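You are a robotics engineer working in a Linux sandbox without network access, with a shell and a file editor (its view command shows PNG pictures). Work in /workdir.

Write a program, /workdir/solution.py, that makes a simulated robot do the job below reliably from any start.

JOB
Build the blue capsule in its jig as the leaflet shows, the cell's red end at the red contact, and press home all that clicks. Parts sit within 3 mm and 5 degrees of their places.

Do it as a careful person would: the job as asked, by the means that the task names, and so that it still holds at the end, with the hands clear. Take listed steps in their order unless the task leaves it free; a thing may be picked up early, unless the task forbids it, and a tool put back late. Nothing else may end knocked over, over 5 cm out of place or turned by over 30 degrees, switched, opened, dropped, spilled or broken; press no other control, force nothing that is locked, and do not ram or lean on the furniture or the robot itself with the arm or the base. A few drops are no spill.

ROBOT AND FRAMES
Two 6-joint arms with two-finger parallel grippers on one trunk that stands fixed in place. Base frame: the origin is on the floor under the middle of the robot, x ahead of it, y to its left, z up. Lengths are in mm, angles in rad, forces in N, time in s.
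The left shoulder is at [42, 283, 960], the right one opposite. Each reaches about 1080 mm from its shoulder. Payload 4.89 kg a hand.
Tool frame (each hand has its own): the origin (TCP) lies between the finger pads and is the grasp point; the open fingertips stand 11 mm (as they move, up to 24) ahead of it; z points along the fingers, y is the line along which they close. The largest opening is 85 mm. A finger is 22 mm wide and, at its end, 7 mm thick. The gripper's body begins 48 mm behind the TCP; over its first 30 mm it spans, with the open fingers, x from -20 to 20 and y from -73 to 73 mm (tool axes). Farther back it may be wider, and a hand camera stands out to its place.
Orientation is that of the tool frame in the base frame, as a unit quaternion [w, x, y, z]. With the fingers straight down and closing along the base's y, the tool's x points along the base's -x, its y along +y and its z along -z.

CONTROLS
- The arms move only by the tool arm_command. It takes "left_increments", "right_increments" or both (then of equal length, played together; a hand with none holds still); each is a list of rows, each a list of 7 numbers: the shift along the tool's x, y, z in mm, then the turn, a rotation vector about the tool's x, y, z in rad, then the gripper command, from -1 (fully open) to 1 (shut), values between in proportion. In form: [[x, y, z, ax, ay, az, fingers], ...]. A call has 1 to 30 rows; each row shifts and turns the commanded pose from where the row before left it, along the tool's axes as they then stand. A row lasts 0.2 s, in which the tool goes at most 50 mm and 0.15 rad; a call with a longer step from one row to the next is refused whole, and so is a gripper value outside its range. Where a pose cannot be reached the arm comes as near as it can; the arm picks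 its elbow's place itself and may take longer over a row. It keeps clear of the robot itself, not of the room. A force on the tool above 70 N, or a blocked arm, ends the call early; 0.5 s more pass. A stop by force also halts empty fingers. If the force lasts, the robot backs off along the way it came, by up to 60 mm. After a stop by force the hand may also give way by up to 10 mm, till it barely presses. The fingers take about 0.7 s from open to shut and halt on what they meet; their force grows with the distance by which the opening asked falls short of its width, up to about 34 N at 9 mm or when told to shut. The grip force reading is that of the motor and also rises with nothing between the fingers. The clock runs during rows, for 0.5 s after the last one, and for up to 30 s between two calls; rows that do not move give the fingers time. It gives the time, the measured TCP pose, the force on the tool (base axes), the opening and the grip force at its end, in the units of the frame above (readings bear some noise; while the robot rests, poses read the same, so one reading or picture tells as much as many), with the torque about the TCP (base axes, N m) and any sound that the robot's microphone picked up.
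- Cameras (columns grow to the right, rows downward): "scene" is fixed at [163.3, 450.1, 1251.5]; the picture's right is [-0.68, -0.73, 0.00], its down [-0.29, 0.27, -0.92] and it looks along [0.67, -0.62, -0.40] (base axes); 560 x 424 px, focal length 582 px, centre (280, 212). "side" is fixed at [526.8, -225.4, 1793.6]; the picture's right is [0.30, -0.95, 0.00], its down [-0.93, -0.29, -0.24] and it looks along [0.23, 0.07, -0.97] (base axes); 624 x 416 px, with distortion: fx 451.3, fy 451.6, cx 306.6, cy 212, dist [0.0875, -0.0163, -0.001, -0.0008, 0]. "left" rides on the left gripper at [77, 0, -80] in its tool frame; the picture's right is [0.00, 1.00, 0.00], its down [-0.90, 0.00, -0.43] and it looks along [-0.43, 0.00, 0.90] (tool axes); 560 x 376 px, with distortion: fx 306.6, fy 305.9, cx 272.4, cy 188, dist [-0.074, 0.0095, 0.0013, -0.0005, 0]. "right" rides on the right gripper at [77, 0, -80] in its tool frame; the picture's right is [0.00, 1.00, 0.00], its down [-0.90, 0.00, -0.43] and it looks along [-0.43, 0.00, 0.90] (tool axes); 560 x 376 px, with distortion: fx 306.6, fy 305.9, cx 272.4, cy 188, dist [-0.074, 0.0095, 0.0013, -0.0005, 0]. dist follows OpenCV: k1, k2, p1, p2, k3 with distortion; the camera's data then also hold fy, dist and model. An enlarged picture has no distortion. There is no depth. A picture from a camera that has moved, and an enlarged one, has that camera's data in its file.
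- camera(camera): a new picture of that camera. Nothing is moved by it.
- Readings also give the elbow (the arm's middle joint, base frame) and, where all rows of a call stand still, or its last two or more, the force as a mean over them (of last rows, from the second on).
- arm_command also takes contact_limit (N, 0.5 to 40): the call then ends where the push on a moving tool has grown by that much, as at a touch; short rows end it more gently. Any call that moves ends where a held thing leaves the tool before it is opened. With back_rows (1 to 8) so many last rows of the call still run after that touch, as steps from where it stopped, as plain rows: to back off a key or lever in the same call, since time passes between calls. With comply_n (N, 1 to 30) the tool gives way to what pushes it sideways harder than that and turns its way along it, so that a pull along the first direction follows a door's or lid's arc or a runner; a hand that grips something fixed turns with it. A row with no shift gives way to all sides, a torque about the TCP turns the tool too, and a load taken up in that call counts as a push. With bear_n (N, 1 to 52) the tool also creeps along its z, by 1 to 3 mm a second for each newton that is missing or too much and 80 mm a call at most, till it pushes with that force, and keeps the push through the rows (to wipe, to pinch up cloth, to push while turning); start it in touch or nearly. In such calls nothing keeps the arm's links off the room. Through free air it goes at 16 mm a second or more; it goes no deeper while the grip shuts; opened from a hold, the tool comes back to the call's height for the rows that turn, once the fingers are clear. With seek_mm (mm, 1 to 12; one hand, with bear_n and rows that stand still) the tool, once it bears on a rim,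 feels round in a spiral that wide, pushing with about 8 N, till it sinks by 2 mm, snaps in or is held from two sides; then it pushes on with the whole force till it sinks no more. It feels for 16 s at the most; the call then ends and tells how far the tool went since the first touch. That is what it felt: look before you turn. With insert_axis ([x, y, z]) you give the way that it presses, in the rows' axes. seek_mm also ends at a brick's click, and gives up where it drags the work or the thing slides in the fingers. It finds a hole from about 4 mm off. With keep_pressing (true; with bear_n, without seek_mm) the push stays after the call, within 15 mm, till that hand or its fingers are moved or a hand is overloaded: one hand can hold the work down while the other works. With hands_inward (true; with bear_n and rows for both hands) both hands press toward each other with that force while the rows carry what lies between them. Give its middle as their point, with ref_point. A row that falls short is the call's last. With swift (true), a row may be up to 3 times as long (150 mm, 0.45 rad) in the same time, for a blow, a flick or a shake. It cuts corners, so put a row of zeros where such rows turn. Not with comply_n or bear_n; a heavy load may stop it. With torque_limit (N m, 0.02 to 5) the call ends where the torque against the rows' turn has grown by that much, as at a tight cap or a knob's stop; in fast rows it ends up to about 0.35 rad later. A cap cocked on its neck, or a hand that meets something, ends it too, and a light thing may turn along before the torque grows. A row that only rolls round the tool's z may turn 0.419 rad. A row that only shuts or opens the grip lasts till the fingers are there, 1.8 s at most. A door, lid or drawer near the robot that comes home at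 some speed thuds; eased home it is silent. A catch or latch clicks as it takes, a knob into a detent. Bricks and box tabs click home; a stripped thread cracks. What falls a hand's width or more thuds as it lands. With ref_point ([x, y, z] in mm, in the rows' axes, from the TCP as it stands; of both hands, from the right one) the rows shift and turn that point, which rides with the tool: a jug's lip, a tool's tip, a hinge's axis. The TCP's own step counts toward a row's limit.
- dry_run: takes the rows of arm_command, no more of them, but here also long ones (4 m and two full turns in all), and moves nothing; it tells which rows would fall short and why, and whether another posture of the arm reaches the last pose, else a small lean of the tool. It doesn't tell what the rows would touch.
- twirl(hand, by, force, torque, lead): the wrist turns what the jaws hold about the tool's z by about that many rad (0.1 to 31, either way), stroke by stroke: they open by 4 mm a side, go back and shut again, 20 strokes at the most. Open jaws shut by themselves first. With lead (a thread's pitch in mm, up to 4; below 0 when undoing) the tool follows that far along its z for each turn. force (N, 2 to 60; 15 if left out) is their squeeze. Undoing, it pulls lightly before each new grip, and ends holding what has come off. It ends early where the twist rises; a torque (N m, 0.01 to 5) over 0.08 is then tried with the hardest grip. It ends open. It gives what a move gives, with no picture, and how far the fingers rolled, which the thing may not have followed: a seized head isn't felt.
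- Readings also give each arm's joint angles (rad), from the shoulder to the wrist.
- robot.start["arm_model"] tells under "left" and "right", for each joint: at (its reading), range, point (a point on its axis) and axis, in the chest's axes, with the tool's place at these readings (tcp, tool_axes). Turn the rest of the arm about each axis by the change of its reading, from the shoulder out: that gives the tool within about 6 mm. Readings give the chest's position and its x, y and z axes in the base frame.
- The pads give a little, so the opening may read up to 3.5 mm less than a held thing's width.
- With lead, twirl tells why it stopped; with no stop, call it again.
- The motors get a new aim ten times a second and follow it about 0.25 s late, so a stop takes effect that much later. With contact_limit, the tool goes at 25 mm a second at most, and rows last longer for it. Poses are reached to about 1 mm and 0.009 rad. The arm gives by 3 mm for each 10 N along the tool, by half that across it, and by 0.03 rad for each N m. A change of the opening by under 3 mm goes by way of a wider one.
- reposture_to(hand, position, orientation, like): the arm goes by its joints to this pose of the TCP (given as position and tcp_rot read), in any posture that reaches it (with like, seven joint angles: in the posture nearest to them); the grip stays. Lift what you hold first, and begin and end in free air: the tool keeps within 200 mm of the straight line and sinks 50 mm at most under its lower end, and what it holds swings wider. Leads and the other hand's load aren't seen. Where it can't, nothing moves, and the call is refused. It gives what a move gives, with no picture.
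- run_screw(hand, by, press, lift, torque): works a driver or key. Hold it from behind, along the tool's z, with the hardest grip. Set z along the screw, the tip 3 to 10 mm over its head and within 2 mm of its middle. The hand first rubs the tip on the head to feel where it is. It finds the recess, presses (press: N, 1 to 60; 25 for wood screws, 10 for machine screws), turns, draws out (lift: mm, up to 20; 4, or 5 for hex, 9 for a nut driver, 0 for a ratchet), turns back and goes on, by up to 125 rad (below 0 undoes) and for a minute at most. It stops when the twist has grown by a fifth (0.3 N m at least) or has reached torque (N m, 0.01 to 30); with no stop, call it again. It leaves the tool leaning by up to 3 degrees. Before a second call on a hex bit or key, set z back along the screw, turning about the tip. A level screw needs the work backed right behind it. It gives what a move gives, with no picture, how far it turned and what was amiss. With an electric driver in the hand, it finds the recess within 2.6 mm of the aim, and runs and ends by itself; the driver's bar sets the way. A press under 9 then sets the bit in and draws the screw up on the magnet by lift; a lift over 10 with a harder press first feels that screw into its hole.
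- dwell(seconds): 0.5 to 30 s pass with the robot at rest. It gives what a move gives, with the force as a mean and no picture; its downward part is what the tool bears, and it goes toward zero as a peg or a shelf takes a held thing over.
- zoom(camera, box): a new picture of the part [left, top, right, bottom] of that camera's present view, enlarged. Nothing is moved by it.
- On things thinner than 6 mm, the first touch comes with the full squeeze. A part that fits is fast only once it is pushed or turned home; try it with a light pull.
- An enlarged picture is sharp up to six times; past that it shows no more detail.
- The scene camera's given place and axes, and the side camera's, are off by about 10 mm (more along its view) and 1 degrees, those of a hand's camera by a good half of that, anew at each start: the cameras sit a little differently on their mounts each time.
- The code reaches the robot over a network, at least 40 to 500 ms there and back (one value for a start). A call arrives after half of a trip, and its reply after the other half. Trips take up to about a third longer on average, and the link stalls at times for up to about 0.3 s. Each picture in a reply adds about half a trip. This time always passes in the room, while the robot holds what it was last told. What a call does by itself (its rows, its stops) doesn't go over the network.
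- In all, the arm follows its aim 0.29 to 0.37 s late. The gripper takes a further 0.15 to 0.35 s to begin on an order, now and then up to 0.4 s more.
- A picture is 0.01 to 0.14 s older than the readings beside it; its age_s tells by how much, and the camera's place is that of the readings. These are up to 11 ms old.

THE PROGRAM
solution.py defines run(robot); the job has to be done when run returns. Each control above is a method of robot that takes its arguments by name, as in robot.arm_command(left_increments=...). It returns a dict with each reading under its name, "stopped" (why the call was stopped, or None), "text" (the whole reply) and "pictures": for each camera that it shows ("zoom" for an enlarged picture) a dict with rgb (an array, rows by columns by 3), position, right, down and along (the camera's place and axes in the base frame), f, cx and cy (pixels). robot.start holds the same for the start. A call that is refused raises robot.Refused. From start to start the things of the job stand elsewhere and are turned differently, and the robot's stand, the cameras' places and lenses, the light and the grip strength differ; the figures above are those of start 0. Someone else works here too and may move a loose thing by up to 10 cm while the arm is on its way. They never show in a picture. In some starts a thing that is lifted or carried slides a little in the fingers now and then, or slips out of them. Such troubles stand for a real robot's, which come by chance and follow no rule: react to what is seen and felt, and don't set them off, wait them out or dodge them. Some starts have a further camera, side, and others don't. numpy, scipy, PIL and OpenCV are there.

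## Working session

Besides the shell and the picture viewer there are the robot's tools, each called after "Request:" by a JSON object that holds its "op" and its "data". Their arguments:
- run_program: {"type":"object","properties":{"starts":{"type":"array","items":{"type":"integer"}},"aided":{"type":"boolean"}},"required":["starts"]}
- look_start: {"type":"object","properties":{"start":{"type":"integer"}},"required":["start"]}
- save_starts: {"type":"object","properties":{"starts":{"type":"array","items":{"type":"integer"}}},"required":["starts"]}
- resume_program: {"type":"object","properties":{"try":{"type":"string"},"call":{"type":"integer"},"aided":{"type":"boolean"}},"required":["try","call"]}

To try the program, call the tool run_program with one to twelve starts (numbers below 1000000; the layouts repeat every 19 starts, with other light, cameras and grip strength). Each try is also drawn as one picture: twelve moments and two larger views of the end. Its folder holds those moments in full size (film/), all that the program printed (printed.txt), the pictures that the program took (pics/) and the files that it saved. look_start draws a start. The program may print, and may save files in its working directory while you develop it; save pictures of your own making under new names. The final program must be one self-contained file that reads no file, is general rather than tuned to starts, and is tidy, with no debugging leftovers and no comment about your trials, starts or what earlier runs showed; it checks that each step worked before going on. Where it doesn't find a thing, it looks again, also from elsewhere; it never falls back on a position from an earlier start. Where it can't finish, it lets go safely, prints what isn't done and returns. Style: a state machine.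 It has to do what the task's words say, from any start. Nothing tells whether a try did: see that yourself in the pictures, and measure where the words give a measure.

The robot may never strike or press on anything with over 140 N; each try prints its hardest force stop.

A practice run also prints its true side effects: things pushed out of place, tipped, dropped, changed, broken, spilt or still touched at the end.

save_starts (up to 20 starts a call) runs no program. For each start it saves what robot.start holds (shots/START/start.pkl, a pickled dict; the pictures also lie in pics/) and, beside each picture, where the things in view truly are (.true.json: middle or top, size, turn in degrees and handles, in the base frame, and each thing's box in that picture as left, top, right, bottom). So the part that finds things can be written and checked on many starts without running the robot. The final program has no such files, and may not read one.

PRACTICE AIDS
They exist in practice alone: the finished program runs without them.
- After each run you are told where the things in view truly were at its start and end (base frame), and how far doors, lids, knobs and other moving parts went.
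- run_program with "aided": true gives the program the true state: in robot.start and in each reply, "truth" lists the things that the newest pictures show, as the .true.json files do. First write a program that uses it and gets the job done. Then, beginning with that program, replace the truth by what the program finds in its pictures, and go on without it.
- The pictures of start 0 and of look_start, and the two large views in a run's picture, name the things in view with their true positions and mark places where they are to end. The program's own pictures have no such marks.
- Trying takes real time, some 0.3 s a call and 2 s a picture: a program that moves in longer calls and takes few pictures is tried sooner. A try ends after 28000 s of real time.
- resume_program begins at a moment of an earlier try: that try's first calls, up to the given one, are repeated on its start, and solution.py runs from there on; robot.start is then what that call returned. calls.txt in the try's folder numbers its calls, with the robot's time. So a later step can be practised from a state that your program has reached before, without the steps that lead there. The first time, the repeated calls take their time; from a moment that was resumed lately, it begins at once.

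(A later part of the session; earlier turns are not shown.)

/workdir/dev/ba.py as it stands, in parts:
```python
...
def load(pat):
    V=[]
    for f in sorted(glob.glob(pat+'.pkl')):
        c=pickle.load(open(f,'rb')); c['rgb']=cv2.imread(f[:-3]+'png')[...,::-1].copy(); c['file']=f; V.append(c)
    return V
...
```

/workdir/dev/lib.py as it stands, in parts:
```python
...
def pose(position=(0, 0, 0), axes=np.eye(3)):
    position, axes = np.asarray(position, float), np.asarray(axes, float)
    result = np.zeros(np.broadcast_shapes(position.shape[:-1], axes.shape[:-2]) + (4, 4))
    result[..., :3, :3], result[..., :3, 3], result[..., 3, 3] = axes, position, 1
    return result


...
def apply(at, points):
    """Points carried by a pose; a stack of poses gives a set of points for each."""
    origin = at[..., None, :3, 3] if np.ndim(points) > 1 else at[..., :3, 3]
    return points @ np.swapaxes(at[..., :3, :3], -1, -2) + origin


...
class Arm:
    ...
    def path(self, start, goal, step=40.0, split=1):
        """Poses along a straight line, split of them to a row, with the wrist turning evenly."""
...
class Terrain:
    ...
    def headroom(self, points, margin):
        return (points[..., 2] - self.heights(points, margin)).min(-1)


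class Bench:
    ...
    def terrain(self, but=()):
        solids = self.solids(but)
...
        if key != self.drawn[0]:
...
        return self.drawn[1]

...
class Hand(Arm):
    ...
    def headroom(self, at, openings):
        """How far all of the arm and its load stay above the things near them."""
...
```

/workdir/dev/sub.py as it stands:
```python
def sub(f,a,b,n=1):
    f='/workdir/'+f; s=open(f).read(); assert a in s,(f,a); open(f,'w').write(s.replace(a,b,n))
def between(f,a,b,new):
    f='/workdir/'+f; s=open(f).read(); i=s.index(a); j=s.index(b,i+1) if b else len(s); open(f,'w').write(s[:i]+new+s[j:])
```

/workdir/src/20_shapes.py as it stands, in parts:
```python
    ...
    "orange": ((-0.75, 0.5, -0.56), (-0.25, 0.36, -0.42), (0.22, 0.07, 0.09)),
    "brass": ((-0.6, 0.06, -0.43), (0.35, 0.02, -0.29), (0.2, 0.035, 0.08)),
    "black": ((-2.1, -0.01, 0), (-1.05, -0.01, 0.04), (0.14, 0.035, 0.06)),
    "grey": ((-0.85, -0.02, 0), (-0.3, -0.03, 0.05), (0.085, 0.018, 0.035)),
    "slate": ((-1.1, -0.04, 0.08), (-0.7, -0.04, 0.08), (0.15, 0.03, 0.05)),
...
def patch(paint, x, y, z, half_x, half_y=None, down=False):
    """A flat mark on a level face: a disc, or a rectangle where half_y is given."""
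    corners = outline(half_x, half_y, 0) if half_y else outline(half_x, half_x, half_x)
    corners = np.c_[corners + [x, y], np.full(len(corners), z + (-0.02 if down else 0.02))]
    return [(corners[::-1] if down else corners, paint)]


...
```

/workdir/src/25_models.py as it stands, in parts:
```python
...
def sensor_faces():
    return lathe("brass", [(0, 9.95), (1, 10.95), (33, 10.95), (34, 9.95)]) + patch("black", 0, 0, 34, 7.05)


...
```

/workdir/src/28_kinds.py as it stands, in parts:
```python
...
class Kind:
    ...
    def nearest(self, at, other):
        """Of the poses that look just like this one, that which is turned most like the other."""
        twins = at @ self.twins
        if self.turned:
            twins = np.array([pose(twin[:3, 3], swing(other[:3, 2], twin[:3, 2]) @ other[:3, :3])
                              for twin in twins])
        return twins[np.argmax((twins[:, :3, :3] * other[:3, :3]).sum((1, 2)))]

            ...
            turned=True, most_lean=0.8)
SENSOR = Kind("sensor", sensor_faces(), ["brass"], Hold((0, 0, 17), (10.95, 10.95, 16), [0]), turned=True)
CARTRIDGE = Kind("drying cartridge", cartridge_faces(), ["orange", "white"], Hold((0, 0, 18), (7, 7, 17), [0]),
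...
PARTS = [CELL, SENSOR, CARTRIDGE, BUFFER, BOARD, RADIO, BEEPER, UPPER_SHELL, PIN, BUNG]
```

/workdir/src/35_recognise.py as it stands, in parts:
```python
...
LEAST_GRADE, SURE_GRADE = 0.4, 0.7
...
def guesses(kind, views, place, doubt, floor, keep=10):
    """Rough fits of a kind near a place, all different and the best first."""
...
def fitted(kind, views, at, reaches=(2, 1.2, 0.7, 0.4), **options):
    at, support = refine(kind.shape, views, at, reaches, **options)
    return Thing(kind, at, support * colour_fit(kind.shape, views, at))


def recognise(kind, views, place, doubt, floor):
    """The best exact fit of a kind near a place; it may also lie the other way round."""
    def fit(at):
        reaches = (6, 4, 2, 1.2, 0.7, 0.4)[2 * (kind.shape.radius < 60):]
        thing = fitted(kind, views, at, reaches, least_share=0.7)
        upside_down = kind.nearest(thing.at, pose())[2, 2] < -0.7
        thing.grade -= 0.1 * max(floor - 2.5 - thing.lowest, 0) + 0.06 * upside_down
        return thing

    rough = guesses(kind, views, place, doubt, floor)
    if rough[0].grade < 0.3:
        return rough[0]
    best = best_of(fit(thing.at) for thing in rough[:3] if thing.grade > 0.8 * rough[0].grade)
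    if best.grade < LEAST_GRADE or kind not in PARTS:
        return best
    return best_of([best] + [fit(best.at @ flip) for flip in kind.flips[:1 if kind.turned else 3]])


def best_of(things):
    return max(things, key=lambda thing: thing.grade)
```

```bash
cd /workdir && cat src/40_arm.py src/45_bench.py src/50_hand.py
```

```text
# -------------------------------------------------------------------------------- arms

UPPER_ARM, FOREARM, WRIST_OFFSET, WRIST_LINK, TOOL_LENGTH = 425.0, 392.0, 134.0, 100.0, 242.0
ROLL_LIMIT = 2.98
FINGERS_DOWN = axes_from(Y, -Z)


class Trouble(Exception):
    """A step did not work as it should; the job may try it again."""


class Arm:
    """One arm with its gripper and camera: kinematics and plain moves."""

    def __init__(self, robot, name):
        self.robot, self.name = robot, name
        start = robot.start
        self.base = np.add(start["chest position"], start["arm_model"][name]["point"][0])
        self.mirror = np.array([1, 1 if name == "right" else -1, 1.0])
        picture = start["pictures"].get(name) or robot.camera(camera=name)["pictures"][name]
        self.camera = Camera(picture)
        self.bias = tool_pose(picture)[:3, 3] - start[name + "_position"]
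        self.note(start)
        self.aim = self.at.copy()
        self.asked_opening = FULL_OPENING

    def note(self, reply):
        w, x, y, z = reply[self.name + "_tcp_rot"]
        self.at = pose(reply[self.name + "_position"] + self.bias + self.camera.offset,
                       Rotation.from_quat([x, y, z, w]).as_matrix())
        self.opening = reply[self.name + "_width"]
        self.force = np.array(reply[self.name + "_wrist_force"])
        self.reply = reply

    def shift_readings(self, shift):
        self.camera.offset = self.camera.offset + shift
        self.at, self.aim = shifted(self.at, shift), shifted(self.aim, shift)

    def own_side(self, at):
        """Poses seen from the first joint, mirrored so that both arms look alike."""
        return ((at[..., :3, 3] - self.base) * self.mirror,
                at[..., :3, :3] * np.outer(self.mirror, self.mirror))

    def angles(self, at):
        """The arm's swivel and the wrist's pitch, bend and roll for these tool poses."""
        place, axes = self.own_side(at)
        centre = place - TOOL_LENGTH * axes[..., 2]
        swivel = azimuth_of(centre) - np.arcsin(
            WRIST_OFFSET / np.maximum(length(centre[..., :2]), WRIST_OFFSET))
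        axes = turn(-swivel[..., None] * Z) @ axes
        pitch = np.arctan2(-axes[..., 0, 2], -axes[..., 2, 2])
        bend = np.arcsin(np.clip(axes[..., 1, 2], -1, 1))
        roll = np.arctan2(axes[..., 1, 0], axes[..., 1, 1])
        return swivel, pitch, bend, roll

    def compose(self, position, pitch, bend, roll):
        """The tool poses at these places with these wrist angles."""
        place = (position - self.base) * self.mirror
        swivel = azimuth_of(place) - np.arcsin(np.clip(
            (WRIST_OFFSET + TOOL_LENGTH * np.sin(bend)) / length(place[..., :2]), -1, 1))
        axes = (turn(swivel[..., None] * Z) @ turn(pitch[..., None] * Y)
                @ turn(bend[..., None] * X) @ FINGERS_DOWN @ turn(roll[..., None] * Z))
        return pose(position, axes * np.outer(self.mirror, self.mirror))

    def wrist_joints(self, at):
        """Centres and axes of the three wrist joints."""
        swivel, pitch, _, _ = self.angles(at)
        across = direction(swivel + np.pi / 2) * self.mirror
        ahead = direction(swivel, np.pi / 2 + pitch) * self.mirror
        along = at[..., :3, 2]
        third = at[..., :3, 3] - TOOL_LENGTH * along
        second = third - WRIST_LINK * ahead
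        return (second - 127 * across, across), (second, ahead), (third, along)

    def spare_reach(self, at):
        """How far the arm could still stretch at these poses; below 0 where it can't be."""
        _, pitch, bend, roll = self.angles(at)
        stretch = length(self.wrist_joints(at)[0][0] - self.base)
        easy = ((np.abs(roll) < ROLL_LIMIT) & (np.abs(bend) < 1.15) & (pitch > -1.7)
                & (pitch < 1.2) & (stretch > 380))
        return np.where(easy, UPPER_ARM + FOREARM - 4 - stretch, -1000)

    def balls(self, at):
        """Centres of balls of 45 mm radius that cover the wrist and the forearm."""
        joints = self.wrist_joints(at)
        centres = [centre + step * axis for centre, axis in joints for step in (-25, 15, 55)]
        wrist, across = joints[0]
        span = wrist - self.base
        stretch = length(span)[..., None]
        part = (UPPER_ARM ** 2 - FOREARM ** 2 + stretch ** 2) / (2 * stretch)
        rise = np.sqrt(np.maximum(UPPER_ARM ** 2 - part ** 2, 0)) * self.mirror[1]
        elbow = self.base + unit(span) * part + unit(np.cross(span, across)) * rise
        centres += [wrist + (elbow - wrist) * share for share in np.linspace(0.15, 1, 6)]
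        centres += [at[..., :3, 3] - back * at[..., :3, 2] for back in (150, 125)]
        return np.stack(centres, -2)

    def path(self, start, goal, step=40.0, split=1):
        """Poses along a straight line, split of them to a row, with the wrist turning evenly."""
        first, last = np.array(self.angles(start)[1:]), np.array(self.angles(goal)[1:])
        shift = goal[:3, 3] - start[:3, 3]
        for count in itertools.count(max(1, int(np.ceil(length(shift) / step)))):
            share = np.linspace(0, 1, count * split + 1)[:, None]
            poses = self.compose(start[:3, 3] + share * shift, *(first + share * (last - first)).T)
            turns = rotvec(poses[:-1, :3, :3].transpose(0, 2, 1) @ poses[1:, :3, :3])
            if length(turns).max() * split < 0.145 or count > 200:
                return poses[1:]

    def follow(self, poses, opening=None, **options):
        """Goes through the poses, a row each. Tells whether the way was cut short."""
        if opening is not None:
            self.asked_opening = float(np.clip(opening, 0, FULL_OPENING))
        fingers = 1 - 2 * self.asked_opening / FULL_OPENING
        for first in range(0, len(poses), 30):
            rows, began = [], self.aim
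            for goal in poses[first:first + 30]:
                step = inverse(self.aim) @ goal
                rows.append([*map(float, step[:3, 3]), *map(float, rotvec(step[:3, :3])), fingers])
                self.aim = goal
            self.note(self.robot.arm_command(**{self.name + "_increments": rows}, **options))
            if self.reply["stopped"]:
                way = unit(self.aim[:3, 3] - began[:3, 3])
                on_line = shifted(began, way * (way @ (self.at[:3, 3] - began[:3, 3])))
                straight = length(on_line[:3, 3] - self.at[:3, 3]) < 3 and "contact_limit" in options
                self.aim = on_line if straight else self.at.copy()
                return True
        return False

    def settle(self):
        """In free air the tool stands where it was told to, but for a little scatter."""
        error = self.at[:3, 3] - self.aim[:3, 3]
        twist = rotvec(self.at[:3, :3] @ self.aim[:3, :3].T)
        gain = np.where(np.abs(error) > 1.8, 0.9, 0.25)
        twist_gain = 0.9 if length(twist) > 0.02 else 0.3
        self.aim = pose(self.aim[:3, 3] + gain * error, turn(twist_gain * twist) @ self.aim[:3, :3])

    def fly(self, poses, opening=None):
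        """Goes through these poses in free air, and eases into the last."""
        poses = [self.aim, *poses]
        last = inverse(poses[-2]) @ poses[-1]
        if length(last[:3, 3]) > 8 or length(rotvec(last[:3, :3])) > 0.03:
            poses.insert(-1, poses[-2] @ pose(0.8 * last[:3, 3], turn(0.8 * rotvec(last[:3, :3]))))
        if self.follow(poses[1:] + poses[-1:], opening):
            raise Trouble(f"the {self.name} arm was stopped: {self.reply['stopped']}")
        self.settle()
        if length(self.at[:3, 3] - poses[-1][:3, 3]) > 12:
            raise Trouble(f"the {self.name} arm fell short of its goal")

    def move(self, goal, opening=None, step=40.0):
        self.fly(self.path(self.aim, goal, step), opening)

    def feel(self, shift, limit, step=2.0):
        """Goes straight on till something pushes back this hard. Tells whether it did."""
        count = int(np.clip(np.ceil(length(shift) / step), 1, 30))
        poses = [shifted(self.aim, shift * share) for share in np.arange(1, count + 1) / count]
        return self.follow(poses, contact_limit=limit)

    def set_fingers(self, opening):
        self.follow([self.aim], opening)

# ------------------------------------------------------------------------------- bench

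USUAL_LEVEL = 750.0  # a workbench's usual height, for the first look only


class Terrain:
    """The height of whatever stands on the table, for each square mm."""

    CORNER, SIZE = np.array([450, -950]), np.array([900, 1600])

    def __init__(self, level, clouds):
        heights = np.full(self.SIZE.prod(), level, np.float32)
        for cloud in clouds:
            np.maximum.at(heights, self.cells(cloud), cloud[:, 2].astype(np.float32))
        self.maps = {0: heights.reshape(self.SIZE)}

    def cells(self, points):
        rows, columns = (np.clip(points[..., i] - (self.CORNER[i] - 0.5), 0, self.SIZE[i] - 1).astype(np.int32)
                         for i in (0, 1))
        return rows * self.SIZE[1] + columns

    def heights(self, points, margin):
        """The greatest height within margin mm of each point."""
        if margin not in self.maps:
            form = cv2.MORPH_ELLIPSE if margin < 25 else cv2.MORPH_RECT
            self.maps[margin] = cv2.dilate(self.maps[0], cv2.getStructuringElement(form, (2 * margin + 1,) * 2))
        return self.maps[margin].take(self.cells(points))

    def headroom(self, points, margin):
        return (points[..., 2] - self.heights(points, margin)).min(-1)


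class Bench:
    """What is known of the table: its level, the leaflet, and the things on it."""

    def __init__(self):
        self.level = USUAL_LEVEL
        self.unseen = 0.0  # how tall the things may be that have not been looked for yet
        self.table = np.zeros((0, 2))  # the outline of as much of its top as has been seen
        self.leaflet = None
        self.things = []
        self.drawn = None, None

    def extend_table(self, points):
        self.table = cv2.convexHull(np.r_[self.table, points[:, :2]].astype(np.float32))[:, 0]

    def on_table(self, place, margin=0.0):
        return cv2.pointPolygonTest(self.table, (float(place[0]), float(place[1])), True) > margin

    def solids(self, but=()):
        solids = [(thing.kind.shape, thing.at) for thing in self.things if thing not in but]
        return solids + [(self.leaflet, pose())] * (self.leaflet is not None)

    def terrain(self, but=()):
        solids = self.solids(but)
        key = [self.level + self.unseen] + [(id(shape), at.tobytes()) for shape, at in solids]
        if key != self.drawn[0]:
            self.drawn = key, Terrain(key[0], [apply(at, shape.cloud) for shape, at in solids])
        return self.drawn[1]

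    def screen(self, views, place, radius, but=()):
        """Tells the views which known things may hide what lies round a place."""
        for view in views:
            line = np.linspace(place, view.eye, 60)
            view.screens = np.concatenate([view.hands] + [
                apply(at, shape.triangles) - Z for shape, at in self.solids(but)
                if length(line - apply(at, shape.middle)).min() < radius + shape.radius])
        return views
# ------------------------------------------------------------------------------- hands

FLYING_HEIGHT = 20.0


def camera_aims(*angles):
    """Turns of a camera that put its target so many rad right of and below the picture's middle."""
    return turn(np.array([[down, -right, 0] for right, down in angles]))


CAMERA_AIMS = camera_aims((0, -0.15), (0, -0.38), (0, 0.1), (-0.45, -0.2), (0.45, -0.2))


class Hand(Arm):
    """An arm that finds its way over the bench, past the other arm and with its load."""

    def __init__(self, robot, name, bench):
        super().__init__(robot, name)
        self.bench, self.other = bench, None
        self.home = pose([480, -470, 1050] * self.mirror, FINGERS_DOWN)
        self.load = None  # the thing in the fingers, with its pose in the tool frame

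    def bulk(self, at):
        """Centres of balls that cover the hand as well as the wrist and the forearm."""
        hand = np.array([[0, 0, -10], [0, 40, -65], [0, -40, -65], [60, 0, -100]])
        return np.concatenate([self.balls(at), apply(at, hand)], -2)

    def apart(self, at):
        """Whether the arm keeps clear of the other one at these poses."""
        return cKDTree(self.other.bulk(self.other.at)).query(self.bulk(at))[0].min(-1) > 115

    def headroom(self, at, openings):
        """How far all of the arm and its load stay above the things near them."""
        points = [hand_points(opening) for opening in openings]
        if self.load:
            points.append(apply(self.load.at, self.load.kind.shape.points[:200]))
        terrain = self.bench.terrain()
        return np.minimum(terrain.headroom(apply(at, np.concatenate(points)), 15),
                          terrain.headroom(self.balls(at), 50) - 45)

    def route(self, goal, opening):
        """Rows that lead to the goal over all that is in between; None if there is no way."""
        halfway = self.path(self.aim, goal, split=2)
        halfway = halfway[len(halfway) // 2 - 1]
        for detour in ([], [(-120, 0, 0)], [(-240, 0, 30)], [(-100, -150, 60)]):
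            stops = [self.aim, *(shifted(halfway, shift * self.mirror) for shift in detour), goal]
            way = np.concatenate([stops[:1]] + [self.path(*leg, split=4) for leg in itertools.pairwise(stops)])
            lack = np.maximum(FLYING_HEIGHT - self.headroom(way, {self.opening, opening}), 0)
            away = np.abs(np.arange(0, len(way), 4)[:, None] - np.arange(len(way)))
            lift = (lack - 5 * np.maximum(away - 3, 0)).max(1)
            rows = shifted(way[::4], lift[:, None] * Z)
            if lift.max() < 200 and ((self.spare_reach(rows) > 0) & self.apart(rows))[1:].all():
                rise = self.path(self.aim, rows[0], 25) if lift[0] > 2 else []
                return [*rise, *rows[1:], *(self.path(rows[-1], goal, 25) if lift[-1] else [])]
        return None

    def travel(self, goal, opening=None):
        rows = self.route(goal, self.opening if opening is None else opening)
        if rows is None:
            raise Trouble(f"the {self.name} arm finds no clear way")
        self.fly(rows, opening)

    def park(self):
        if length(self.aim[:3, 3] - self.home[:3, 3]) > 20:
            self.travel(self.compose(self.home[:3, 3], *np.clip(self.angles(self.aim)[3], -2, 2) * Z))

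    def vantages(self, point, distances, wish, aims=CAMERA_AIMS):
        """Poses from which the camera has a clear sight of a point, with their costs, best first.

        wish gives a cost for each pose and the direction from the point to its camera.
        """
        azimuth, slant, distance = grid(around(16), [0.02, 0.3, 0.55, 0.8, 1.05, 1.2, 1.3], distances)
        sights = direction(azimuth, slant)
        lines = point + sights[:, None] * np.arange(35, 200, 5)[:, None]
        room = self.bench.terrain().headroom(lines, 4)
        clear = (room >= min(0, room.max() - 12)) | (self.bench.unseen > 0) & (slant < 0.9)
        sight, roll, aim = grid(np.flatnonzero(clear), around(16), np.arange(len(aims)))
        sights, distance = sights[sight], distance[sight]
        axes = axes_from(Y + 0.01 * X, -sights) @ turn(roll[:, None] * Z) @ aims[aim]
        tools = pose(point + sights * distance[:, None], axes) @ inverse(self.camera.mount)
        travel = (length(np.transpose(self.angles(tools)[1:]) - self.angles(self.aim)[1:])
                  + length(tools[:, :3, 3] - self.aim[:3, 3]) / 300)
        costs = (wish(tools, sights) + 2 * np.abs(np.log(distance / distances[0])) + 0.15 * travel
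                 + 0.3 * angle_between(tools[:, :3, 2], -Z) ** 2 + 0.3 * angle_between(aims[aim, 2], Z))
        order = np.flatnonzero(self.spare_reach(tools) > 8)
        order = order[np.argsort(costs[order])]
        for batch in np.array_split(order, len(order) // 200 + 1):
            free = self.apart(tools[batch]) & (self.headroom(tools[batch], [FULL_OPENING]) > FLYING_HEIGHT)
            yield from zip(costs[batch[free]], tools[batch[free]])

    def go_and_see(self, point, distances, wish, aims=CAMERA_AIMS):
        for _, tool in itertools.islice(self.vantages(point, distances, wish, aims), 0, 200, 8):
            rows = self.route(tool, FULL_OPENING)
            if rows:
                return self.fly(rows, FULL_OPENING)
        raise Trouble(f"the {self.name} camera can't get a sight of {np.round(point)}")

    def picture(self, box):
        picture = self.robot.zoom(camera=self.name, box=[float(side) for side in box])["pictures"]["zoom"]
        hands = [apply(hand.at, gripper_triangles(hand.opening)) for hand in (self, self.other)]
        return View(self.camera, picture, np.concatenate(hands))

    def look(self, point, span):
        """A picture of what lies round a point, span mm high."""
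        return self.picture(self.camera.box(self.at, point, span))
```

```bash
cd /workdir && cat src/55_scout.py src/70_job.py dev/harness.py dev/t6.py dev/collect3.py dev/build.sh dev/sub.py dev/truth.py
```

```text
# ---------------------------------------------------------------------- finding things

WORK_AREA = np.array([[540.0, -760.0], [1160.0, 470.0]])  # what the two arms reach of a table ahead


def within(points, area):
    return ((points[..., :2] > area[0]) & (points[..., :2] < area[1])).all(-1)


def crossing(eye_a, rays_a, eye_b, rays_b):
    """Where pairs of rays come nearest to each other, and how near."""
    normals = np.cross(rays_a, rays_b)
    reach = dot(np.cross(eye_b - eye_a, rays_b), normals) / np.maximum(dot(normals, normals), 1e-9)
    gap = dot(unit(normals), eye_b - eye_a)
    return eye_a + rays_a * reach[..., None] + unit(normals) * gap[..., None] / 2, np.abs(gap)


def table_colour(views, level):
    colours = []
    for view in views:
        pixels = np.stack(grid(*(np.arange(0, size, 5) for size in view.size)), -1)
        colours.append(view.colours(pixels[None, within(view.on_level(pixels, level), WORK_AREA)])[0])
    colours = np.concatenate(colours)
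    return np.median(colours[colours[:, 1] > np.percentile(colours[:, 1], 40)], 0)


def stereo_points(first, second):
    """The places of the small marks that both views show."""
    sift = cv2.SIFT_create(contrastThreshold=0.02)
    (marks_a, codes_a), (marks_b, codes_b) = (
        sift.detectAndCompute(cv2.cvtColor(view.picture["rgb"], cv2.COLOR_RGB2GRAY), None)
        for view in (first, second))
    pairs = np.array([(marks_a[best.queryIdx].pt, marks_b[best.trainIdx].pt)
                      for best, rival in cv2.BFMatcher().knnMatch(codes_a, codes_b, 2)
                      if best.distance < 0.8 * rival.distance]).reshape(-1, 2, 2)
    points, gaps = crossing(first.eye, first.rays(pairs[:, 0]), second.eye, second.rays(pairs[:, 1]))
    return points[gaps < 12]


def leaflet_shape(points, level):
    """The leaflet is the one tall thing near the work: a leaning sheet on a stand."""
    points = points[(points[:, 2] > level + 30) & within(points, WORK_AREA + [[0, 0], [250, 0]])]
    if len(points) < 20:
        raise Trouble("the leaflet is not in sight")
    a, b, c = points[np.random.default_rng(0).integers(len(points), size=(3, 500))]
    normals = unit(np.cross(b - a, c - a))
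    flat = (np.abs(dot(points - a[:, None], normals[:, None])) < 8) & (length(normals[:, :2]) > 0.7)[:, None]
    points = points[flat[flat.sum(1).argmax()]]
    points = points[cKDTree(points).query(points, 3)[0][:, -1] < 60]
    if len(points) < 20:
        raise Trouble("the leaflet is not in sight")
    normal = np.linalg.svd(points - points.mean(0))[2][-1]
    sheet = pose(points.mean(0), axes_from(Z, normal * -np.sign(normal[0])))
    across, up, _ = apply(inverse(sheet), points).T
    foot = (level - sheet[2, 3]) / sheet[2, 1]
    left, right, top = across.min() - 25, across.max() + 25, up.max() + 25
    faces = box("white", (left + right) / 2, (foot + top) / 2, (right - left) / 2, (top - foot) / 2, -1, 0)
    return Shape([(apply(sheet, corners), paint) for corners, paint in faces[-1:]])


def blobs(view, paint, smallest, largest, level):
    """The middle pixels of the patches of a paint whose area, in square mm, is in this range."""
    mask = likeness(view.tones(view.image[::2, ::2] / np.float32(256)), PAINT[paint]) > 0.5
    _, _, stats, middles = cv2.connectedComponentsWithStats(mask.astype(np.uint8))
    middles, areas = 2 * middles[1:], 4.0 * stats[1:, cv2.CC_STAT_AREA]
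    areas *= (apply(inverse(view.at), view.on_level(middles, level))[:, 2] / view.focal) ** 2
    middles = middles[(areas > smallest) & (areas < largest)]
    return middles[view.shows(view.on_level(middles, level))]


def convex(mask):
    filled = mask.astype(np.uint8)
    if mask.any():
        cv2.fillConvexPoly(filled, cv2.convexHull(cv2.findNonZero(filled)), 1)
    return filled > 0


class Panorama(View):
    """Enlarged pictures from one place, joined into one that looks straight down on an area."""

    PER_MM = 1.8

    def __init__(self, hand, area, level):
        eye = apply(hand.at @ hand.camera.mount, np.zeros(3))
        x, y = (np.arange(low, high, 1 / self.PER_MM, np.float32) for low, high in area.T)
        ground = np.stack(np.broadcast_arrays(x, y[::-1, None], np.float32(level)), -1)
        whole = hand.picture([0, 0, *hand.camera.size])
        hand.bench.screen([whole], eye, np.inf, but=hand.bench.things)
        coarse = ground[::8, ::8]
        image = whole.colours(whole.pixels(ground))
        self.mask = whole.shows(coarse.reshape(-1, 3)).reshape(coarse.shape[:2])
        table = likeness(whole.tones(image[::8, ::8]) * np.float32([0.8, 1, 1]), PAINT["table"]) > 0.5
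        table = ndimage.binary_opening(table & self.mask, iterations=2)
        self.mask &= ndimage.binary_dilation(convex(table), iterations=4)
        self.table = coarse[table]
        image, wanted = image / whole.exposure, self.mask.copy()
        for _ in range(8):
            if wanted.mean() < 0.015:
                break
            need = ndimage.uniform_filter(wanted * 1.0, (40, 58), mode="constant")
            need = ndimage.gaussian_filter(need, 5, mode="constant") * wanted
            view = hand.look(coarse.reshape(-1, 3)[need.argmax()], 215)
            pixels = view.pixels(ground)
            new = view.inside(pixels)
            image[new] = view.colours(pixels)[new] / view.exposure
            wanted &= ~new[::8, ::8]
        picture = {"rgb": np.clip(image, 0, 255).astype(np.uint8), "position": eye, "down": -Y, "along": -Z,
                   "f": self.PER_MM * (eye[2] - level), "cx": self.PER_MM * (eye[0] - x[0]) + 0.5,
                   "cy": self.PER_MM * (y[-1] - eye[1]) + 0.5}
        camera = Camera(picture)
        camera.table_colour = hand.camera.table_colour
        super().__init__(camera, picture, whole.hands)

    def inside(self, pixels):
        columns, rows = np.clip(pixels / 8 + 0.5, 0, np.array(self.mask.shape[::-1]) - 1).astype(int).T
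        return super().inside(pixels) & self.mask[rows, columns]

    def rings(self):
        """For two small radii, the middle pixels of round outlines and how round they are."""
        field = Patch.edge_field(self.tones(self.image / np.float32(256)))
        y, x = np.mgrid[-27:28, -27:28]
        found = {}
        for radius in (7.2, 10.8):
            ring = np.exp(-0.5 * (np.hypot(x, y) / self.PER_MM - radius) ** 2) / (2 * np.pi * radius * self.PER_MM)
            score = sum(cv2.filter2D(field[..., i], -1, ring * wave(2 * np.arctan2(y, x)))
                        for i, wave in enumerate((np.cos, np.sin)))
            peaks = (score > 0.25) & (score == cv2.dilate(score, np.ones((31, 31))))
            found[radius] = list(zip(np.argwhere(peaks)[:, ::-1], score[peaks]))
        return found

    def leads(self, kind, level):
        """Pixels at which a thing of this kind may lie, each with how likely that is."""
        size = kind.shape.radius
        leads = [(pixel, 0.45) for pixel in blobs(self, kind.paints[0], 0.2 * size ** 2, 4 * size ** 2, level)]
        if size < 27:
            leads += self.rings[min(self.rings, key=lambda radius: abs(radius - kind.hold.halves[1]))]
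        square = np.stack(grid(*[np.linspace(-0.35, 0.35, 9)] * 2), -1) * size * self.PER_MM
        for pixel, form in leads:
            tones = self.tones(self.colours((pixel + square)[None]))
            share = sum(likeness(tones, PAINT[paint]).mean() for paint in kind.paints)
            if share > 0.15:
                yield pixel, form * min(2 * share, 1)


def views_of(views, place, radius, most=3):
    """Those of the views that show most of what lies round a place."""
    probes = place + all_directions(24)[:13] * radius * [0.8, 0.8, 0.3]
    shares = np.array([view.shows(probes).mean() for view in views])
    return [views[i] for i in np.argsort(-shares)[:most] if shares[i] > max(0.3, 0.7 * shares.max())]


def overlap(a, b):
    """Whether two things claim the same room."""
    small, large = sorted((a, b), key=lambda thing: thing.kind.shape.radius)
    low, high = large.kind.shape.corners.min(0) + 2, large.kind.shape.corners.max(0) - 2
    low[2], high[2] = -np.inf if large.kind in BLOCKS else low[2], 0 if large.kind in (JIG, LOWER_SHELL) else high[2] + 3
    inner = apply(inverse(large.at), small.middle)
    return bool(((inner > low) & (inner < high)).all()) or length(a.middle - b.middle) < 11


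def sightings(bench, views, kind, wanted):
    """The things of a kind that some panoramas show, the surest first."""
    terrain, leads, tried, found = bench.terrain(), [], [], []
    flat = [thing for thing in bench.things if thing.kind in BLOCKS]
    for view in bench.screen(views, np.zeros(3), np.inf, but=flat):
        for pixel, odds in view.leads(kind, bench.level):
            ray = view.on_level(pixel, bench.level + np.arange(60, 9, -2)[:, None])
            leads.append((odds, ray[np.r_[ray[:-1, 2] < terrain.heights(ray[:-1], 1) + 10, True].argmax()]))
    doubt = 8 + 0.2 * kind.shape.radius
    for _, place in sorted(leads, key=lambda lead: -lead[0]):
        if len(tried) >= 12 * wanted or sum(thing.grade > SURE_GRADE for thing in found) >= wanted:
            break
        taken = tried + [thing.middle for thing in bench.things + found if thing.kind in PARTS]
        if not bench.on_table(place) or any(length(place - old) < doubt for old in taken):
            continue
        tried.append(place)
        chosen = views_of(views, place, kind.shape.radius)
        if chosen:
            thing = recognise(kind, chosen, place, doubt, bench.level)
            rivals = [other for other in found if other.grade > thing.grade]
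            if thing.grade > LEAST_GRADE and not any(overlap(thing, other) for other in bench.things + rivals):
                found = [other for other in found if not overlap(thing, other)] + [thing]
    return sorted(found, key=lambda thing: -thing.grade)


def sameness(sights, views, point, enough=0.8):
    """A cost for looking at a point from nearly where it has been seen from already."""
    return 2 * np.max([np.zeros(len(sights))]
                      + [enough - angle_between(sights, view.eye - point) for view in views], 0)
# ----------------------------------------------------------------------------- the job

class Job:
    """The state machine. Each state is a method that gives the state to go on with."""

    def __init__(self, robot):
        self.bench = Bench()
        self.hands = self.right, self.left = [Hand(robot, name, self.bench) for name in ("right", "left")]
        self.right.other, self.left.other = self.left, self.right
        self.overviews = {}
        self.shell = None
        self.scans = 0

    def look_round(self):
        """Finds the table's colour, the leaflet and, roughly, the lower shell in its jig."""
        bench = self.bench
        middle = np.r_[WORK_AREA.mean(0), bench.level] + 55
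        for hand in self.hands:
            hand.park()
        for hand in self.hands[::-1]:
            hand.other.park()
            views = self.overviews[hand] = []
            for eye in np.array([[470, -330, 1200], [470, -130, 1200]]) * hand.mirror:
                camera = pose(eye, axes_from(Z, middle - eye) @ CAMERA_AIMS[0])
                hand.travel(camera @ inverse(CAMERA_MOUNT), FULL_OPENING)
                views.append(hand.look(middle, 620))
            hand.camera.table_colour = table_colour(views, bench.level)
            for view in views:
                view.gauge_exposure()
        self.place_leaflet()
        bench.screen(views, middle, np.inf)
        shells = [recognise(LOWER_SHELL, views, view.on_level(pixel, bench.level + 25), 30, -np.inf)
                  for view in views for pixel in blobs(view, "blue", 4000, 30000, bench.level)]
        for shell in shells:
            shell.grade = min(shell.grade, fitted(JIG, views, shell.at).grade + 0.25)
        if not shells or best_of(shells).grade < 0.35:
            raise Trouble("the jig is not in sight")
        self.shell = best_of(shells)
        return self.calibrate

    def place_leaflet(self):
        points = np.concatenate([stereo_points(*views) for views in self.overviews.values()])
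        self.bench.leaflet = leaflet_shape(points, self.bench.level)

    def calibrate(self):
        """Fits each camera's seat on its hand, and the shell's pose, to views from all round."""
        bench, shell = self.bench, self.shell
        for hand in self.hands:
            bench.things = [shell, Thing(JIG, shell.at)]
            bench.unseen = 65.0
            hand.other.park()
            views = []
            for roll, distance in ((0, 210), (1.2, 300), (2.4, 220), (2.4, 400), (0, 280), (-1.2, 220),
                                   (-2.4, 300), (-2.4, 200), (0, 380)):
                hand.go_and_see(shell.middle, [distance, distance + 90], lambda tools, sights: (
                    np.abs(hand.angles(tools)[3] - roll) + sameness(sights, views, shell.middle)))
                views.append(hand.look(shell.middle, 190))
            cameras = [hand.camera]
            at, _ = refine(SHELL_HULL, views, shell.at, (28, 22, 17, 13, 10, 7, 5, 3), cameras=cameras)
            at = best_of(fitted(LOWER_SHELL, views, at @ half_turn, (3, 2, 1, 0.7), cameras=cameras)
                         for half_turn in spin(around(2)[:, None] * Z)).at
            at, support = refine(LOWER_SHELL.shape, views, at, (2, 1, 0.7, 0.5, 0.3, 0.3), cameras=cameras)
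            if support < 0.55:
                hand.camera.error = pose()
                raise Trouble(f"the {hand.name} camera could not be calibrated")
            if hand is self.right:
                shell.at = pose(at[:3, 3], swing(at[:3, 2], Z) @ at[:3, :3])
                bench.level = at[2, 3] + JIG.shape.corners[:, 2].min()
            hand.shift_readings(shell.middle - apply(at, LOWER_SHELL.shape.middle))
        self.place_leaflet()
        return self.survey

    def panoramas(self, area, count):
        """Views from above of overlapping strips of an area; from other places each time."""
        views, half_width = [], min(225, np.ptp(area[:, 1]) / 2)
        for y in np.linspace(area[1, 1] - half_width, area[0, 1] + half_width, count):
            strip = np.c_[area[:, 0], [y - half_width, y + half_width]]
            middle = np.r_[strip.mean(0), self.bench.level + 10]
            hand = self.nearest_hand(middle)
            hand.other.park()
            wanted = direction(2.4 * self.scans, 0.4 * (self.scans > 0))
            hand.go_and_see(middle, [470, 410], lambda tools, sights: (
                2 * angle_between(sights, wanted) - np.abs(tools[:, 0, 1])
                + 3 * sameness(sights, views, middle, 0.4)), CAMERA_AIMS[:1])
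            views.append(Panorama(hand, strip, self.bench.level))
        self.scans += 1
        return views

    def nearest_hand(self, place):
        return min(self.hands, key=lambda hand: length(place - hand.base))

    def survey(self):
        views = self.panoramas(WORK_AREA, 5)
        return views
# ---- dev harness
import pickle,time,io,sys,resource,traceback
np.set_printoptions(suppress=True,precision=2,linewidth=200)
_G=globals(); _calls=[0]; _log=None
def log(*a):
    global _log
    if _log is None: _log=open('log.txt','w')
    _log.write(f'[{_calls[0]}] '+' '.join(f'{x:.2f}' if isinstance(x,(float,np.floating)) else str(x) for x in a)+'\n'); _log.flush()
def pstr(at): return f"{at[:3,3].round(1)} yaw {np.degrees(azimuth_of(at[:3,0])):.1f} tilt {np.degrees(angle_between(at[:3,2],Z)):.1f}"
def _named():
    d={k:v for k,v in _G.items() if isinstance(v,(Kind,type)) and not k.startswith('_')}
    d.update(B0=BLOCKS[0],B1=BLOCKS[1]); return d
class _P(pickle.Pickler):
    def persistent_id(s,o):
        if isinstance(o,_Robot): return 'robot'
        if isinstance(o,Terrain): return 'none'
        if isinstance(o,(Kind,type)):
            for k,v in _named().items():
                if v is o: return k
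def save(name,o):
    with open(name,'wb') as f: _P(f).dump(o)
def restore(name,robot=None):
    class U(pickle.Unpickler):
        def persistent_load(s,k): return robot if k=='robot' else None if k=='none' else _named()[k]
    o=U(open(name,'rb')).load(); j=o[0] if isinstance(o,tuple) else o
    if hasattr(j,'bench'): j.bench.drawn=None,None
    return o
class _Robot:
    def __init__(s,r): s.r=r; s.start=r.start; s.Refused=r.Refused
    def __getattr__(s,k):
        def f(**kw):
            _calls[0]+=1; out=getattr(s.r,k)(**kw)
            if k!='zoom':
                extra=[l for l in out['text'].split('\n') if not l.startswith(('left_','right_','clock','chest','left joints','right joints'))]
                if out.get('stopped') or any(e.strip() for e in extra): log('   reply',k,{a:b for a,b in kw.items() if 'incr' not in a},' / '.join(extra)[:400])
            return out
        return f
from dt import *
from truth import truth
N={'rubber buffer':BUFFER,'brass sensor':SENSOR,'drying cartridge':CARTRIDGE,'green cell':CELL,'beeper module':BEEPER,'push pin':PIN,'rubber bung':BUNG,'radio module':RADIO,'logger board':BOARD,'upper shell':UPPER_SHELL}
for d in sys.argv[1:]:
    j,V=restore(d+'/survey.pkl'); b=j.bench; b.unseen=0; b.things=b.things[:2]; t=time.time()
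    b.table=np.zeros((0,2))
    for v in V: b.extend_table(v.table)
    for k in BLOCKS[::-1]+[UPPER_SHELL,BOARD,CELL,SENSOR,BUFFER,CARTRIDGE,RADIO,BUNG,BEEPER,PIN]:
        n=1+(k in (PIN,BUFFER)); f=sightings(b,V,k,n); b.things+=f[:n]
    print(d,'t %.1f'%(time.time()-t),pstr(j.shell.at))
    T=[t for t in truth(int(d.split('start')[1])%19) if t['name']!='lower shell']; out=[]
    for th in b.things[2:]:
        m=[t for t in T if (N.get(t['name']) is th.kind or t['name']==th.kind.name) and length(th.middle-t['centre'])<6]
        if m: T.remove(m[0]); dt=np.degrees(angle_between(th.at[:3,2],Z))-m[0]['tilt']; out.append(f"{th.kind.name.split()[-1 if 'module' not in th.kind.name else 0]} {th.grade:.2f}/{length(th.middle-m[0]['centre']):.1f}"+(f' TILT{dt:.0f}' if abs(dt)>8 and th.kind is not CELL and not(th.kind in(BUFFER,CARTRIDGE) and abs(dt)>172) else ''))
        else: out.append(f'FALSE {th.kind.name} {th.grade:.2f} {th.middle.round()}')
    print('; '.join(out)); 
    if T: print('   MISSED',[(t['name'],t['centre']) for t in T])
b.screen(V,np.zeros(3),np.inf,but=b.things)
mont([draw(v,[(t.kind.shape,t.at) for t in b.things]) for v in V],2,scale=.7); print(b.table.min(0),b.table.max(0))
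def run(robot):
    j=Job(_Robot(robot)); j.look_round(); log(pstr(j.shell.at),j.shell.grade,time.process_time()); j.calibrate(); log(pstr(j.shell.at),[(h.camera.error[:3,3],h.camera.offset) for h in j.hands],time.process_time())
    V=j.survey(); log(time.process_time(),resource.getrusage(0).ru_maxrss); j.overviews={}; save('survey.pkl',(j,V))
cd /workdir; python3 - "$@" <<'P'
import glob,sys
fs=sorted(glob.glob('src/*.py'))
txt='\n\n\n'.join(open(f).read().strip('\n') for f in fs)+'\n'
open("dev/lib.py","w").write(txt+open("dev/harness.py").read())
open('solution.py','w').write(txt+''.join('\n\n'+open(f).read() for f in sys.argv[1:]))
P
python3 -m py_compile solution.py
def sub(f,a,b,n=1):
    f='/workdir/'+f; s=open(f).read(); assert a in s,(f,a); open(f,'w').write(s.replace(a,b,n))
def between(f,a,b,new):
    f='/workdir/'+f; s=open(f).read(); i=s.index(a); j=s.index(b,i+1) if b else len(s); open(f,'w').write(s[:i]+new+s[j:])
import json,glob,pickle
def truth(s):
    T={}
    for f in glob.glob(f'/workdir/shots/{s}/pics/*.true.json'):
        for t in json.load(open(f))['things']:
            T.setdefault((t['name'],tuple(t['centre'])),dict(t,cams=[]))['cams'].append(f.split('_')[-1].split('.')[0])
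    return [T[k] for k in sorted(T)]
if __name__=='__main__':
  for s in range(19):
    d=pickle.load(open(f'/workdir/shots/{s}/start.pkl','rb'))
    print('==',s,d['left_position'],d['right_position'],d['chest position'],d['pictures']['scene']['position'])
    print('; '.join(f"{t['name']} {[int(x) for x in t['centre']]} y{t['yaw']:.0f}"+(f" t{t['tilt']}" if t['tilt'] else '')+(f" {t['size']}" if 'block' in t['name'] and s<3 else '') for t in truth(s)))
```

```bash
cd /workdir && cat dev/dt.py dev/mont.py dev/t3.py && ls runs && ls runs/012_start1 && python3 - <<'E'
import json,glob
f=glob.glob('shots/0/pics/*side.true.json')[0]
d=json.load(open(f)); print(d.keys()); print(d['things'][:3])
E
```

```text
# dev tools
import sys,glob,pickle,time,builtins; sys.path.insert(0,'/workdir/dev')
import lib
from lib import *
from ba import load
from mont import mont
np.set_printoptions(suppress=True,precision=3,linewidth=200)
P0=pickle.load(open('/workdir/shots/0/start.pkl','rb'))['pictures']['right']
def newcam(): return Camera(P0)
def views(pat,cam): return [View(cam,c,c['hands'] if 'hands' in c else apply(tool_pose(c),gripper_triangles(c.get('opening',85)))) for c in load(pat)]
def draw(view,items,k=1,gamma=1,found=False):
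    im=cv2.resize(((view.picture['rgb'][...,::-1]/255.)**gamma*255).astype('uint8'),None,fx=k,fy=k,interpolation=cv2.INTER_CUBIC)
    for shape,at in items:
        t=Trace(shape,view,at,900)
        if len(t.index)<2: continue
        t.match(at,.5)
        good=(np.abs(t.offset)<max(1.2,.35*t.per_mm))&(t.score>.1)
        for p,g in zip(view.pixels(apply(at,t.points)),good):
            cv2.circle(im,tuple((((p+.5)*k-.5)*8).astype(int)),6,(0,255,255) if g else (255,0,255),-1,cv2.LINE_AA,3)
    return im
def fitdims(build,par,sets,free=None,reaches=(1.5,1,.7,.5,.4,.3),spacing=1.013,prior=.5,fixpose=False):
    """sets: list of [views, pose]; updates par and poses"""
    free=free or list(par); p0=dict(par)
    for reach in reaches:
        S=Shape(build(**par),spacing); D=[]
        for k in free:
            for e in (1e-7,-1e-7):
                S2=Shape(build(**dict(par,**{k:par[k]+e})),spacing)
                if len(S2.edge_points)==len(S.edge_points) and abs(S2.edge_points-S.edge_points).max()<1e-5: break
            else: print('bad',k); S2=S
            D.append((S2.edge_points-S.edge_points)/e)
        D=np.array(D); n=len(free); N=n+6*len(sets)
        H=np.diag(np.r_[np.full(n,1/prior**2),np.full(N-n,1e12 if fixpose else 1e-3)]); g=H@np.r_[[par[k]-p0[k] for k in free],np.zeros(N-n)]; sup=[];ms=[]
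        for i,(vs,at) in enumerate(sets):
            for t in traces_of(S,vs,at,1500):
                for r in ((.5,.4) if reach<.8 else ()):
                    t.match(at,r); m,w,_,_=t.equations(at,at[:3,3]); A=t.across; t.slip=-np.linalg.solve(A.T@(A*w[:,None])+np.eye(2)*4,A.T@(m*w))
                t.match(at,reach); miss,w,bp,_=t.equations(at,at[:3,3]); J=np.zeros((len(miss),N))
                J[:,:n]=np.einsum('ni,kni->nk',bp[:,:3]@at[:3,:3],D[:,t.index]); J[:,n+6*i:n+6*i+6]=bp
                A=t.across; B=J.T@(A*w[:,None]); Ci=np.linalg.inv(A.T@(A*w[:,None])+np.eye(2)*4); H+=J.T@(J*w[:,None])-B@Ci@B.T; g+=J.T@(miss*w)-B@Ci@(A.T@(miss*w)); miss=miss+A@t.slip; sup.append(t.support()); ms.append(np.median(abs(miss))/t.per_mm)
        s=-np.linalg.solve(H,g)*1.2
        for k,d in zip(free,s): par[k]+=d
        for i,st in enumerate(sets): st[1]=nudged(st[1],s[n+6*i:n+6*i+6],st[1][:3,3])
    sd=np.sqrt(np.diag(np.linalg.inv(H)))
    print('support %.2f med %.3f'%(np.mean(sup),np.mean(ms)),', '.join(f'{k}={par[k]:.2f}'+('?' if e>.08 else '') for k,e in zip(free,sd)))
    return Shape(build(**par),spacing)
def pstr(at): return f"{at[:3,3].round(2)} yaw {np.degrees(azimuth_of(at[:3,0])):.2f} tilt {np.degrees(angle_between(at[:3,2],Z)):.2f}"
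def cstr(c): return f"{c.error[:3,3].round(2)} {(rotvec(c.error[:3,:3])*1000).round(1)} {c.scale:.4f}"
import sys,cv2,numpy as np
def mont(files,cols,out='/workdir/dev/m.png',flip=False,scale=1,label=False):
    ims=[cv2.imread(f) if isinstance(f,str) else f for f in files]
    h,w=ims[0].shape[:2]; w=int(w*scale);h=int(h*scale)
    ims=[cv2.resize(i[::-1,::-1] if flip else i,(w,h),interpolation=cv2.INTER_AREA if scale<1 else cv2.INTER_CUBIC) for i in ims]
    if label:
        for i,f in zip(ims,files): cv2.putText(i,f.split('/')[-1][:-4],(3,14),0,0.5,(0,255,255),1)
    while len(ims)%cols: ims.append(ims[0]*0)
    cv2.imwrite(out,np.vstack([np.hstack(ims[i:i+cols]) for i in range(0,len(ims),cols)]))
if __name__=='__main__':
    o=sys.argv[1].split(',')
    mont(sys.argv[2:],int(o[0]),flip='f' in o,scale=float(o[1]),label='l' in o)
from dt import *
C=pickle.load(open('dev/cal.pkl','rb')); P=pickle.load(open('dev/poses.pkl','rb'))
F={'rubber_buffer':BUFFER,'brass_sensor':SENSOR,'drying_cartridge':CARTRIDGE,'green_cell':CELL,'beeper_module':BEEPER,'push_pin':PIN,'rubber_bung':BUNG,'radio_module':RADIO,'logger_board':BOARD}
rng=np.random.default_rng(1)
for name,sets in P.items():
    K=F[name]; t=time.time(); K.shape.sketches; t1=time.time(); print(name,'sketch %.1f'%(t1-t),[len(g.tools) for g in K.grasps][:4],'%.1f'%(time.time()-t1))
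    for files,at in sets:
        V=[views(f[:-4],C[f.split('/')[1]][0][f[-9]])[0] for f in files if f[-6] in '147'or (len(files)<7 and f[-6]=='0')]
        t=time.time(); pl=apply(at,K.shape.middle)+rng.normal(size=3)*3
        g=guesses(K,V,pl,8,740); t1=time.time(); r=recognise(K,V,pl,8,740); o=K.offset(r.at,at);o0=K.offset(g[0].at,at)
        oth=[f'{k.name} {guesses(k,V,pl,8,740)[0].grade:.2f}/{recognise(k,V,pl,8,740).grade:.2f}' for k in PARTS if k is not K and k.paints[0]==K.paints[0]]
        print('  ',files[0][9:16],len(V),'rough %.2f %.1f %.2f'%(g[0].grade,length(o0[0]),o0[1]),'fine %.2f (col %.2f) %.2f %.2f'%(r.grade,colour_fit(K.shape,V,r.at),length(o[0]),o[1]),'t %.2f'%(t1-t),*oth)
002_start0
004_start0
005_start0
006_start0
006_start2
006_start4
007_start0
008_start0
008_start11
008_start15
008_start17
008_start18
008_start8
009_start18
010_start1
010_start12
010_start16
010_start5
010_start8
011_start1
012_start1
012_start13
012_start16
012_start4
calls.txt
film
film.png
log.txt
pics
printed.txt
solution.py
survey.pkl
dict_keys(['time_s', 'things'])
[{'name': 'rubber buffer', 'centre': [615.0, -27.0, 758.0], 'size': [23.0, 23.0, 36.0], 'yaw': 18.0, 'tilt': 0, 'foot_top_z': [740.0, 776.0], 'box': [231, 254, 243, 265]}, {'name': 'rubber buffer', 'centre': [715.0, 38.0, 751.0], 'size': [23.0, 23.0, 36.0], 'yaw': -3.0, 'tilt': 90, 'foot_top_z': [737.0, 765.0], 'box': [215, 205, 233, 218]}, {'name': 'brass sensor', 'centre': [852.0, 198.0, 775.0], 'size': [22.0, 22.0, 34.0], 'yaw': 17.0, 'tilt': 0, 'foot_top_z': [758.0, 792.0], 'box': [171, 130, 184, 145]}]
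```

View /workdir/start0/pics/000_scene.png

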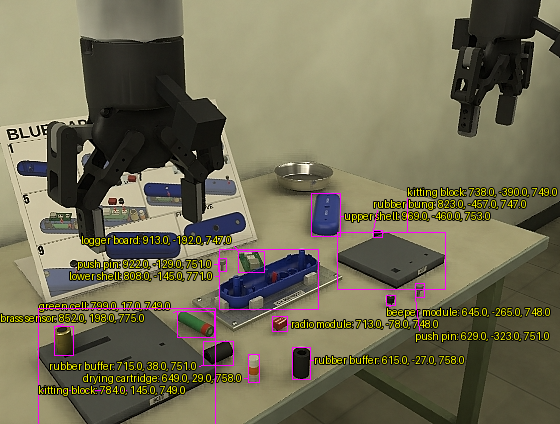

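```bash
cd /workdir && export OMP_NUM_THREADS=1 && python3 - <<'E'
import sys; sys.path.insert(0,'dev')
from sub import *
sub('src/20_shapes.py','"brass": ((-0.6, 0.06, -0.43), (0.35, 0.02, -0.29), (0.2, 0.035, 0.08)),','"brass": ((-0.85, 0.05, -0.35), (0.3, 0.025, -0.27), (0.2, 0.035, 0.075)),')
sub('src/20_shapes.py','(-1.05, -0.01, 0.04), (0.14, 0.035, 0.06)),','(-1.05, -0.01, 0.04), (0.14, 0.035, 0.06)),\n    "gloss black": ((-2.1, -0.01, 0), (-0.7, -0.02, 0.08), (0.14, 0.035, 0.06)),')
sub('src/25_models.py','patch("black", 0, 0, 34, 7.05)','patch("gloss black", 0, 0, 34, 7.05)')
sub('src/28_kinds.py','sensor_faces(), ["brass"]','sensor_faces(), ["brass", "gloss black"]')
between('src/35_recognise.py','def recognise(','def best_of','''def recognise(kind, views, place, doubt, floor, terrain=None):
    """The best exact fit of a kind near a place; it may also lie the other way round.

    A thing neither sinks into the floor nor floats over the terrain.
    """
    def fit(at):
        reaches = (6, 4, 2, 1.2, 0.7, 0.4)[2 * (kind.shape.radius < 60):]
        thing = fitted(kind, views, at, reaches, least_share=0.7)
        upside_down = kind.nearest(thing.at, pose())[2, 2] < -0.7
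        gap = terrain.headroom(apply(thing.at, kind.shape.points), 2) if terrain else 0
        thing.grade -= 0.1 * max(floor - 2.5 - thing.lowest, 0) + 0.02 * max(gap - 6, 0) + 0.06 * upside_down
        return thing

    rough = guesses(kind, views, place, doubt, floor)
    if rough[0].grade < 0.3:
        return rough[0]
    best = best_of(fit(thing.at) for thing in rough[:3] if thing.grade > 0.8 * rough[0].grade)
    if best.grade < LEAST_GRADE or kind not in PARTS:
        return best
    return best_of([best] + [fit(best.at @ flip) for flip in kind.flips[:1 if kind.turned else 3]])


''')
sub('src/55_scout.py','recognise(kind, chosen, place, doubt, bench.level)','recognise(kind, chosen, place, doubt, bench.level, terrain)')
E
bash dev/build.sh dev/harness.py dev/collect3.py && python3 dev/t6.py runs/012_*
```

```text
runs/012_start1 t 8.5 [808.56 -95.85 747.8 ] yaw -89.96 tilt 0.00
block 0.82/0.6; shell 0.95/1.2; FALSE logger board 0.61 [ 623. -293.  750.]; cell 0.76/1.6; sensor 0.49/3.5; buffer 0.81/2.6; buffer 0.80/1.0; cartridge 0.42/0.7; radio 0.67/0.6; bung 0.79/1.2; beeper 0.79/1.0; pin 0.87/1.8; pin 0.82/1.2
   MISSED [('kitting block', [691.0, -332.0, 749.0]), ('logger board', [624.0, -292.0, 765.0])]
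runs/012_start13 t 8.4 [ 857.62 -146.07  748.06] yaw -90.12 tilt 0.00
block 0.90/0.4; block 0.87/1.3; shell 0.98/0.8; board 0.78/1.1; cell 0.81/0.8; sensor 0.74/1.6; buffer 0.79/1.8; buffer 0.70/5.3 TILT167; cartridge 0.59/0.9; radio 0.71/1.0; bung 0.83/0.6; beeper 0.71/1.0; pin 0.85/2.5; FALSE push pin 0.56 [ 811. -263.  757.]
   MISSED [('push pin', [800.0, -263.0, 750.0])]
runs/012_start16 t 6.8 [ 907.98 -244.4   748.02] yaw -90.08 tilt 0.00
block 0.98/0.9; block 0.71/1.2; shell 0.99/1.4; board 0.77/0.7; cell 0.77/0.7; sensor 0.73/1.5; buffer 0.83/0.4; buffer 0.80/0.9; cartridge 0.46/1.3; radio 0.54/4.9 TILT84; bung 0.82/1.6; FALSE beeper module 0.76 [ 735. -578.  767.]; pin 0.80/1.3; pin 0.77/1.3
   MISSED [('beeper module', [733.0, -579.0, 760.0])]
runs/012_start4 t 7.5 [ 806.86 -145.16  747.81] yaw -90.02 tilt 0.00
block 0.91/0.9; block 0.81/1.1; shell 0.99/1.4; board 0.68/1.2; cell 0.80/1.7; sensor 0.55/1.6; buffer 0.83/1.5; buffer 0.81/1.4; cartridge 0.51/1.5; radio 0.58/1.5; bung 0.83/1.7; beeper 0.73/1.4; pin 0.78/1.6; pin 0.53/1.8
[ 588.888 -737.223] [1157.763  447.222]
```

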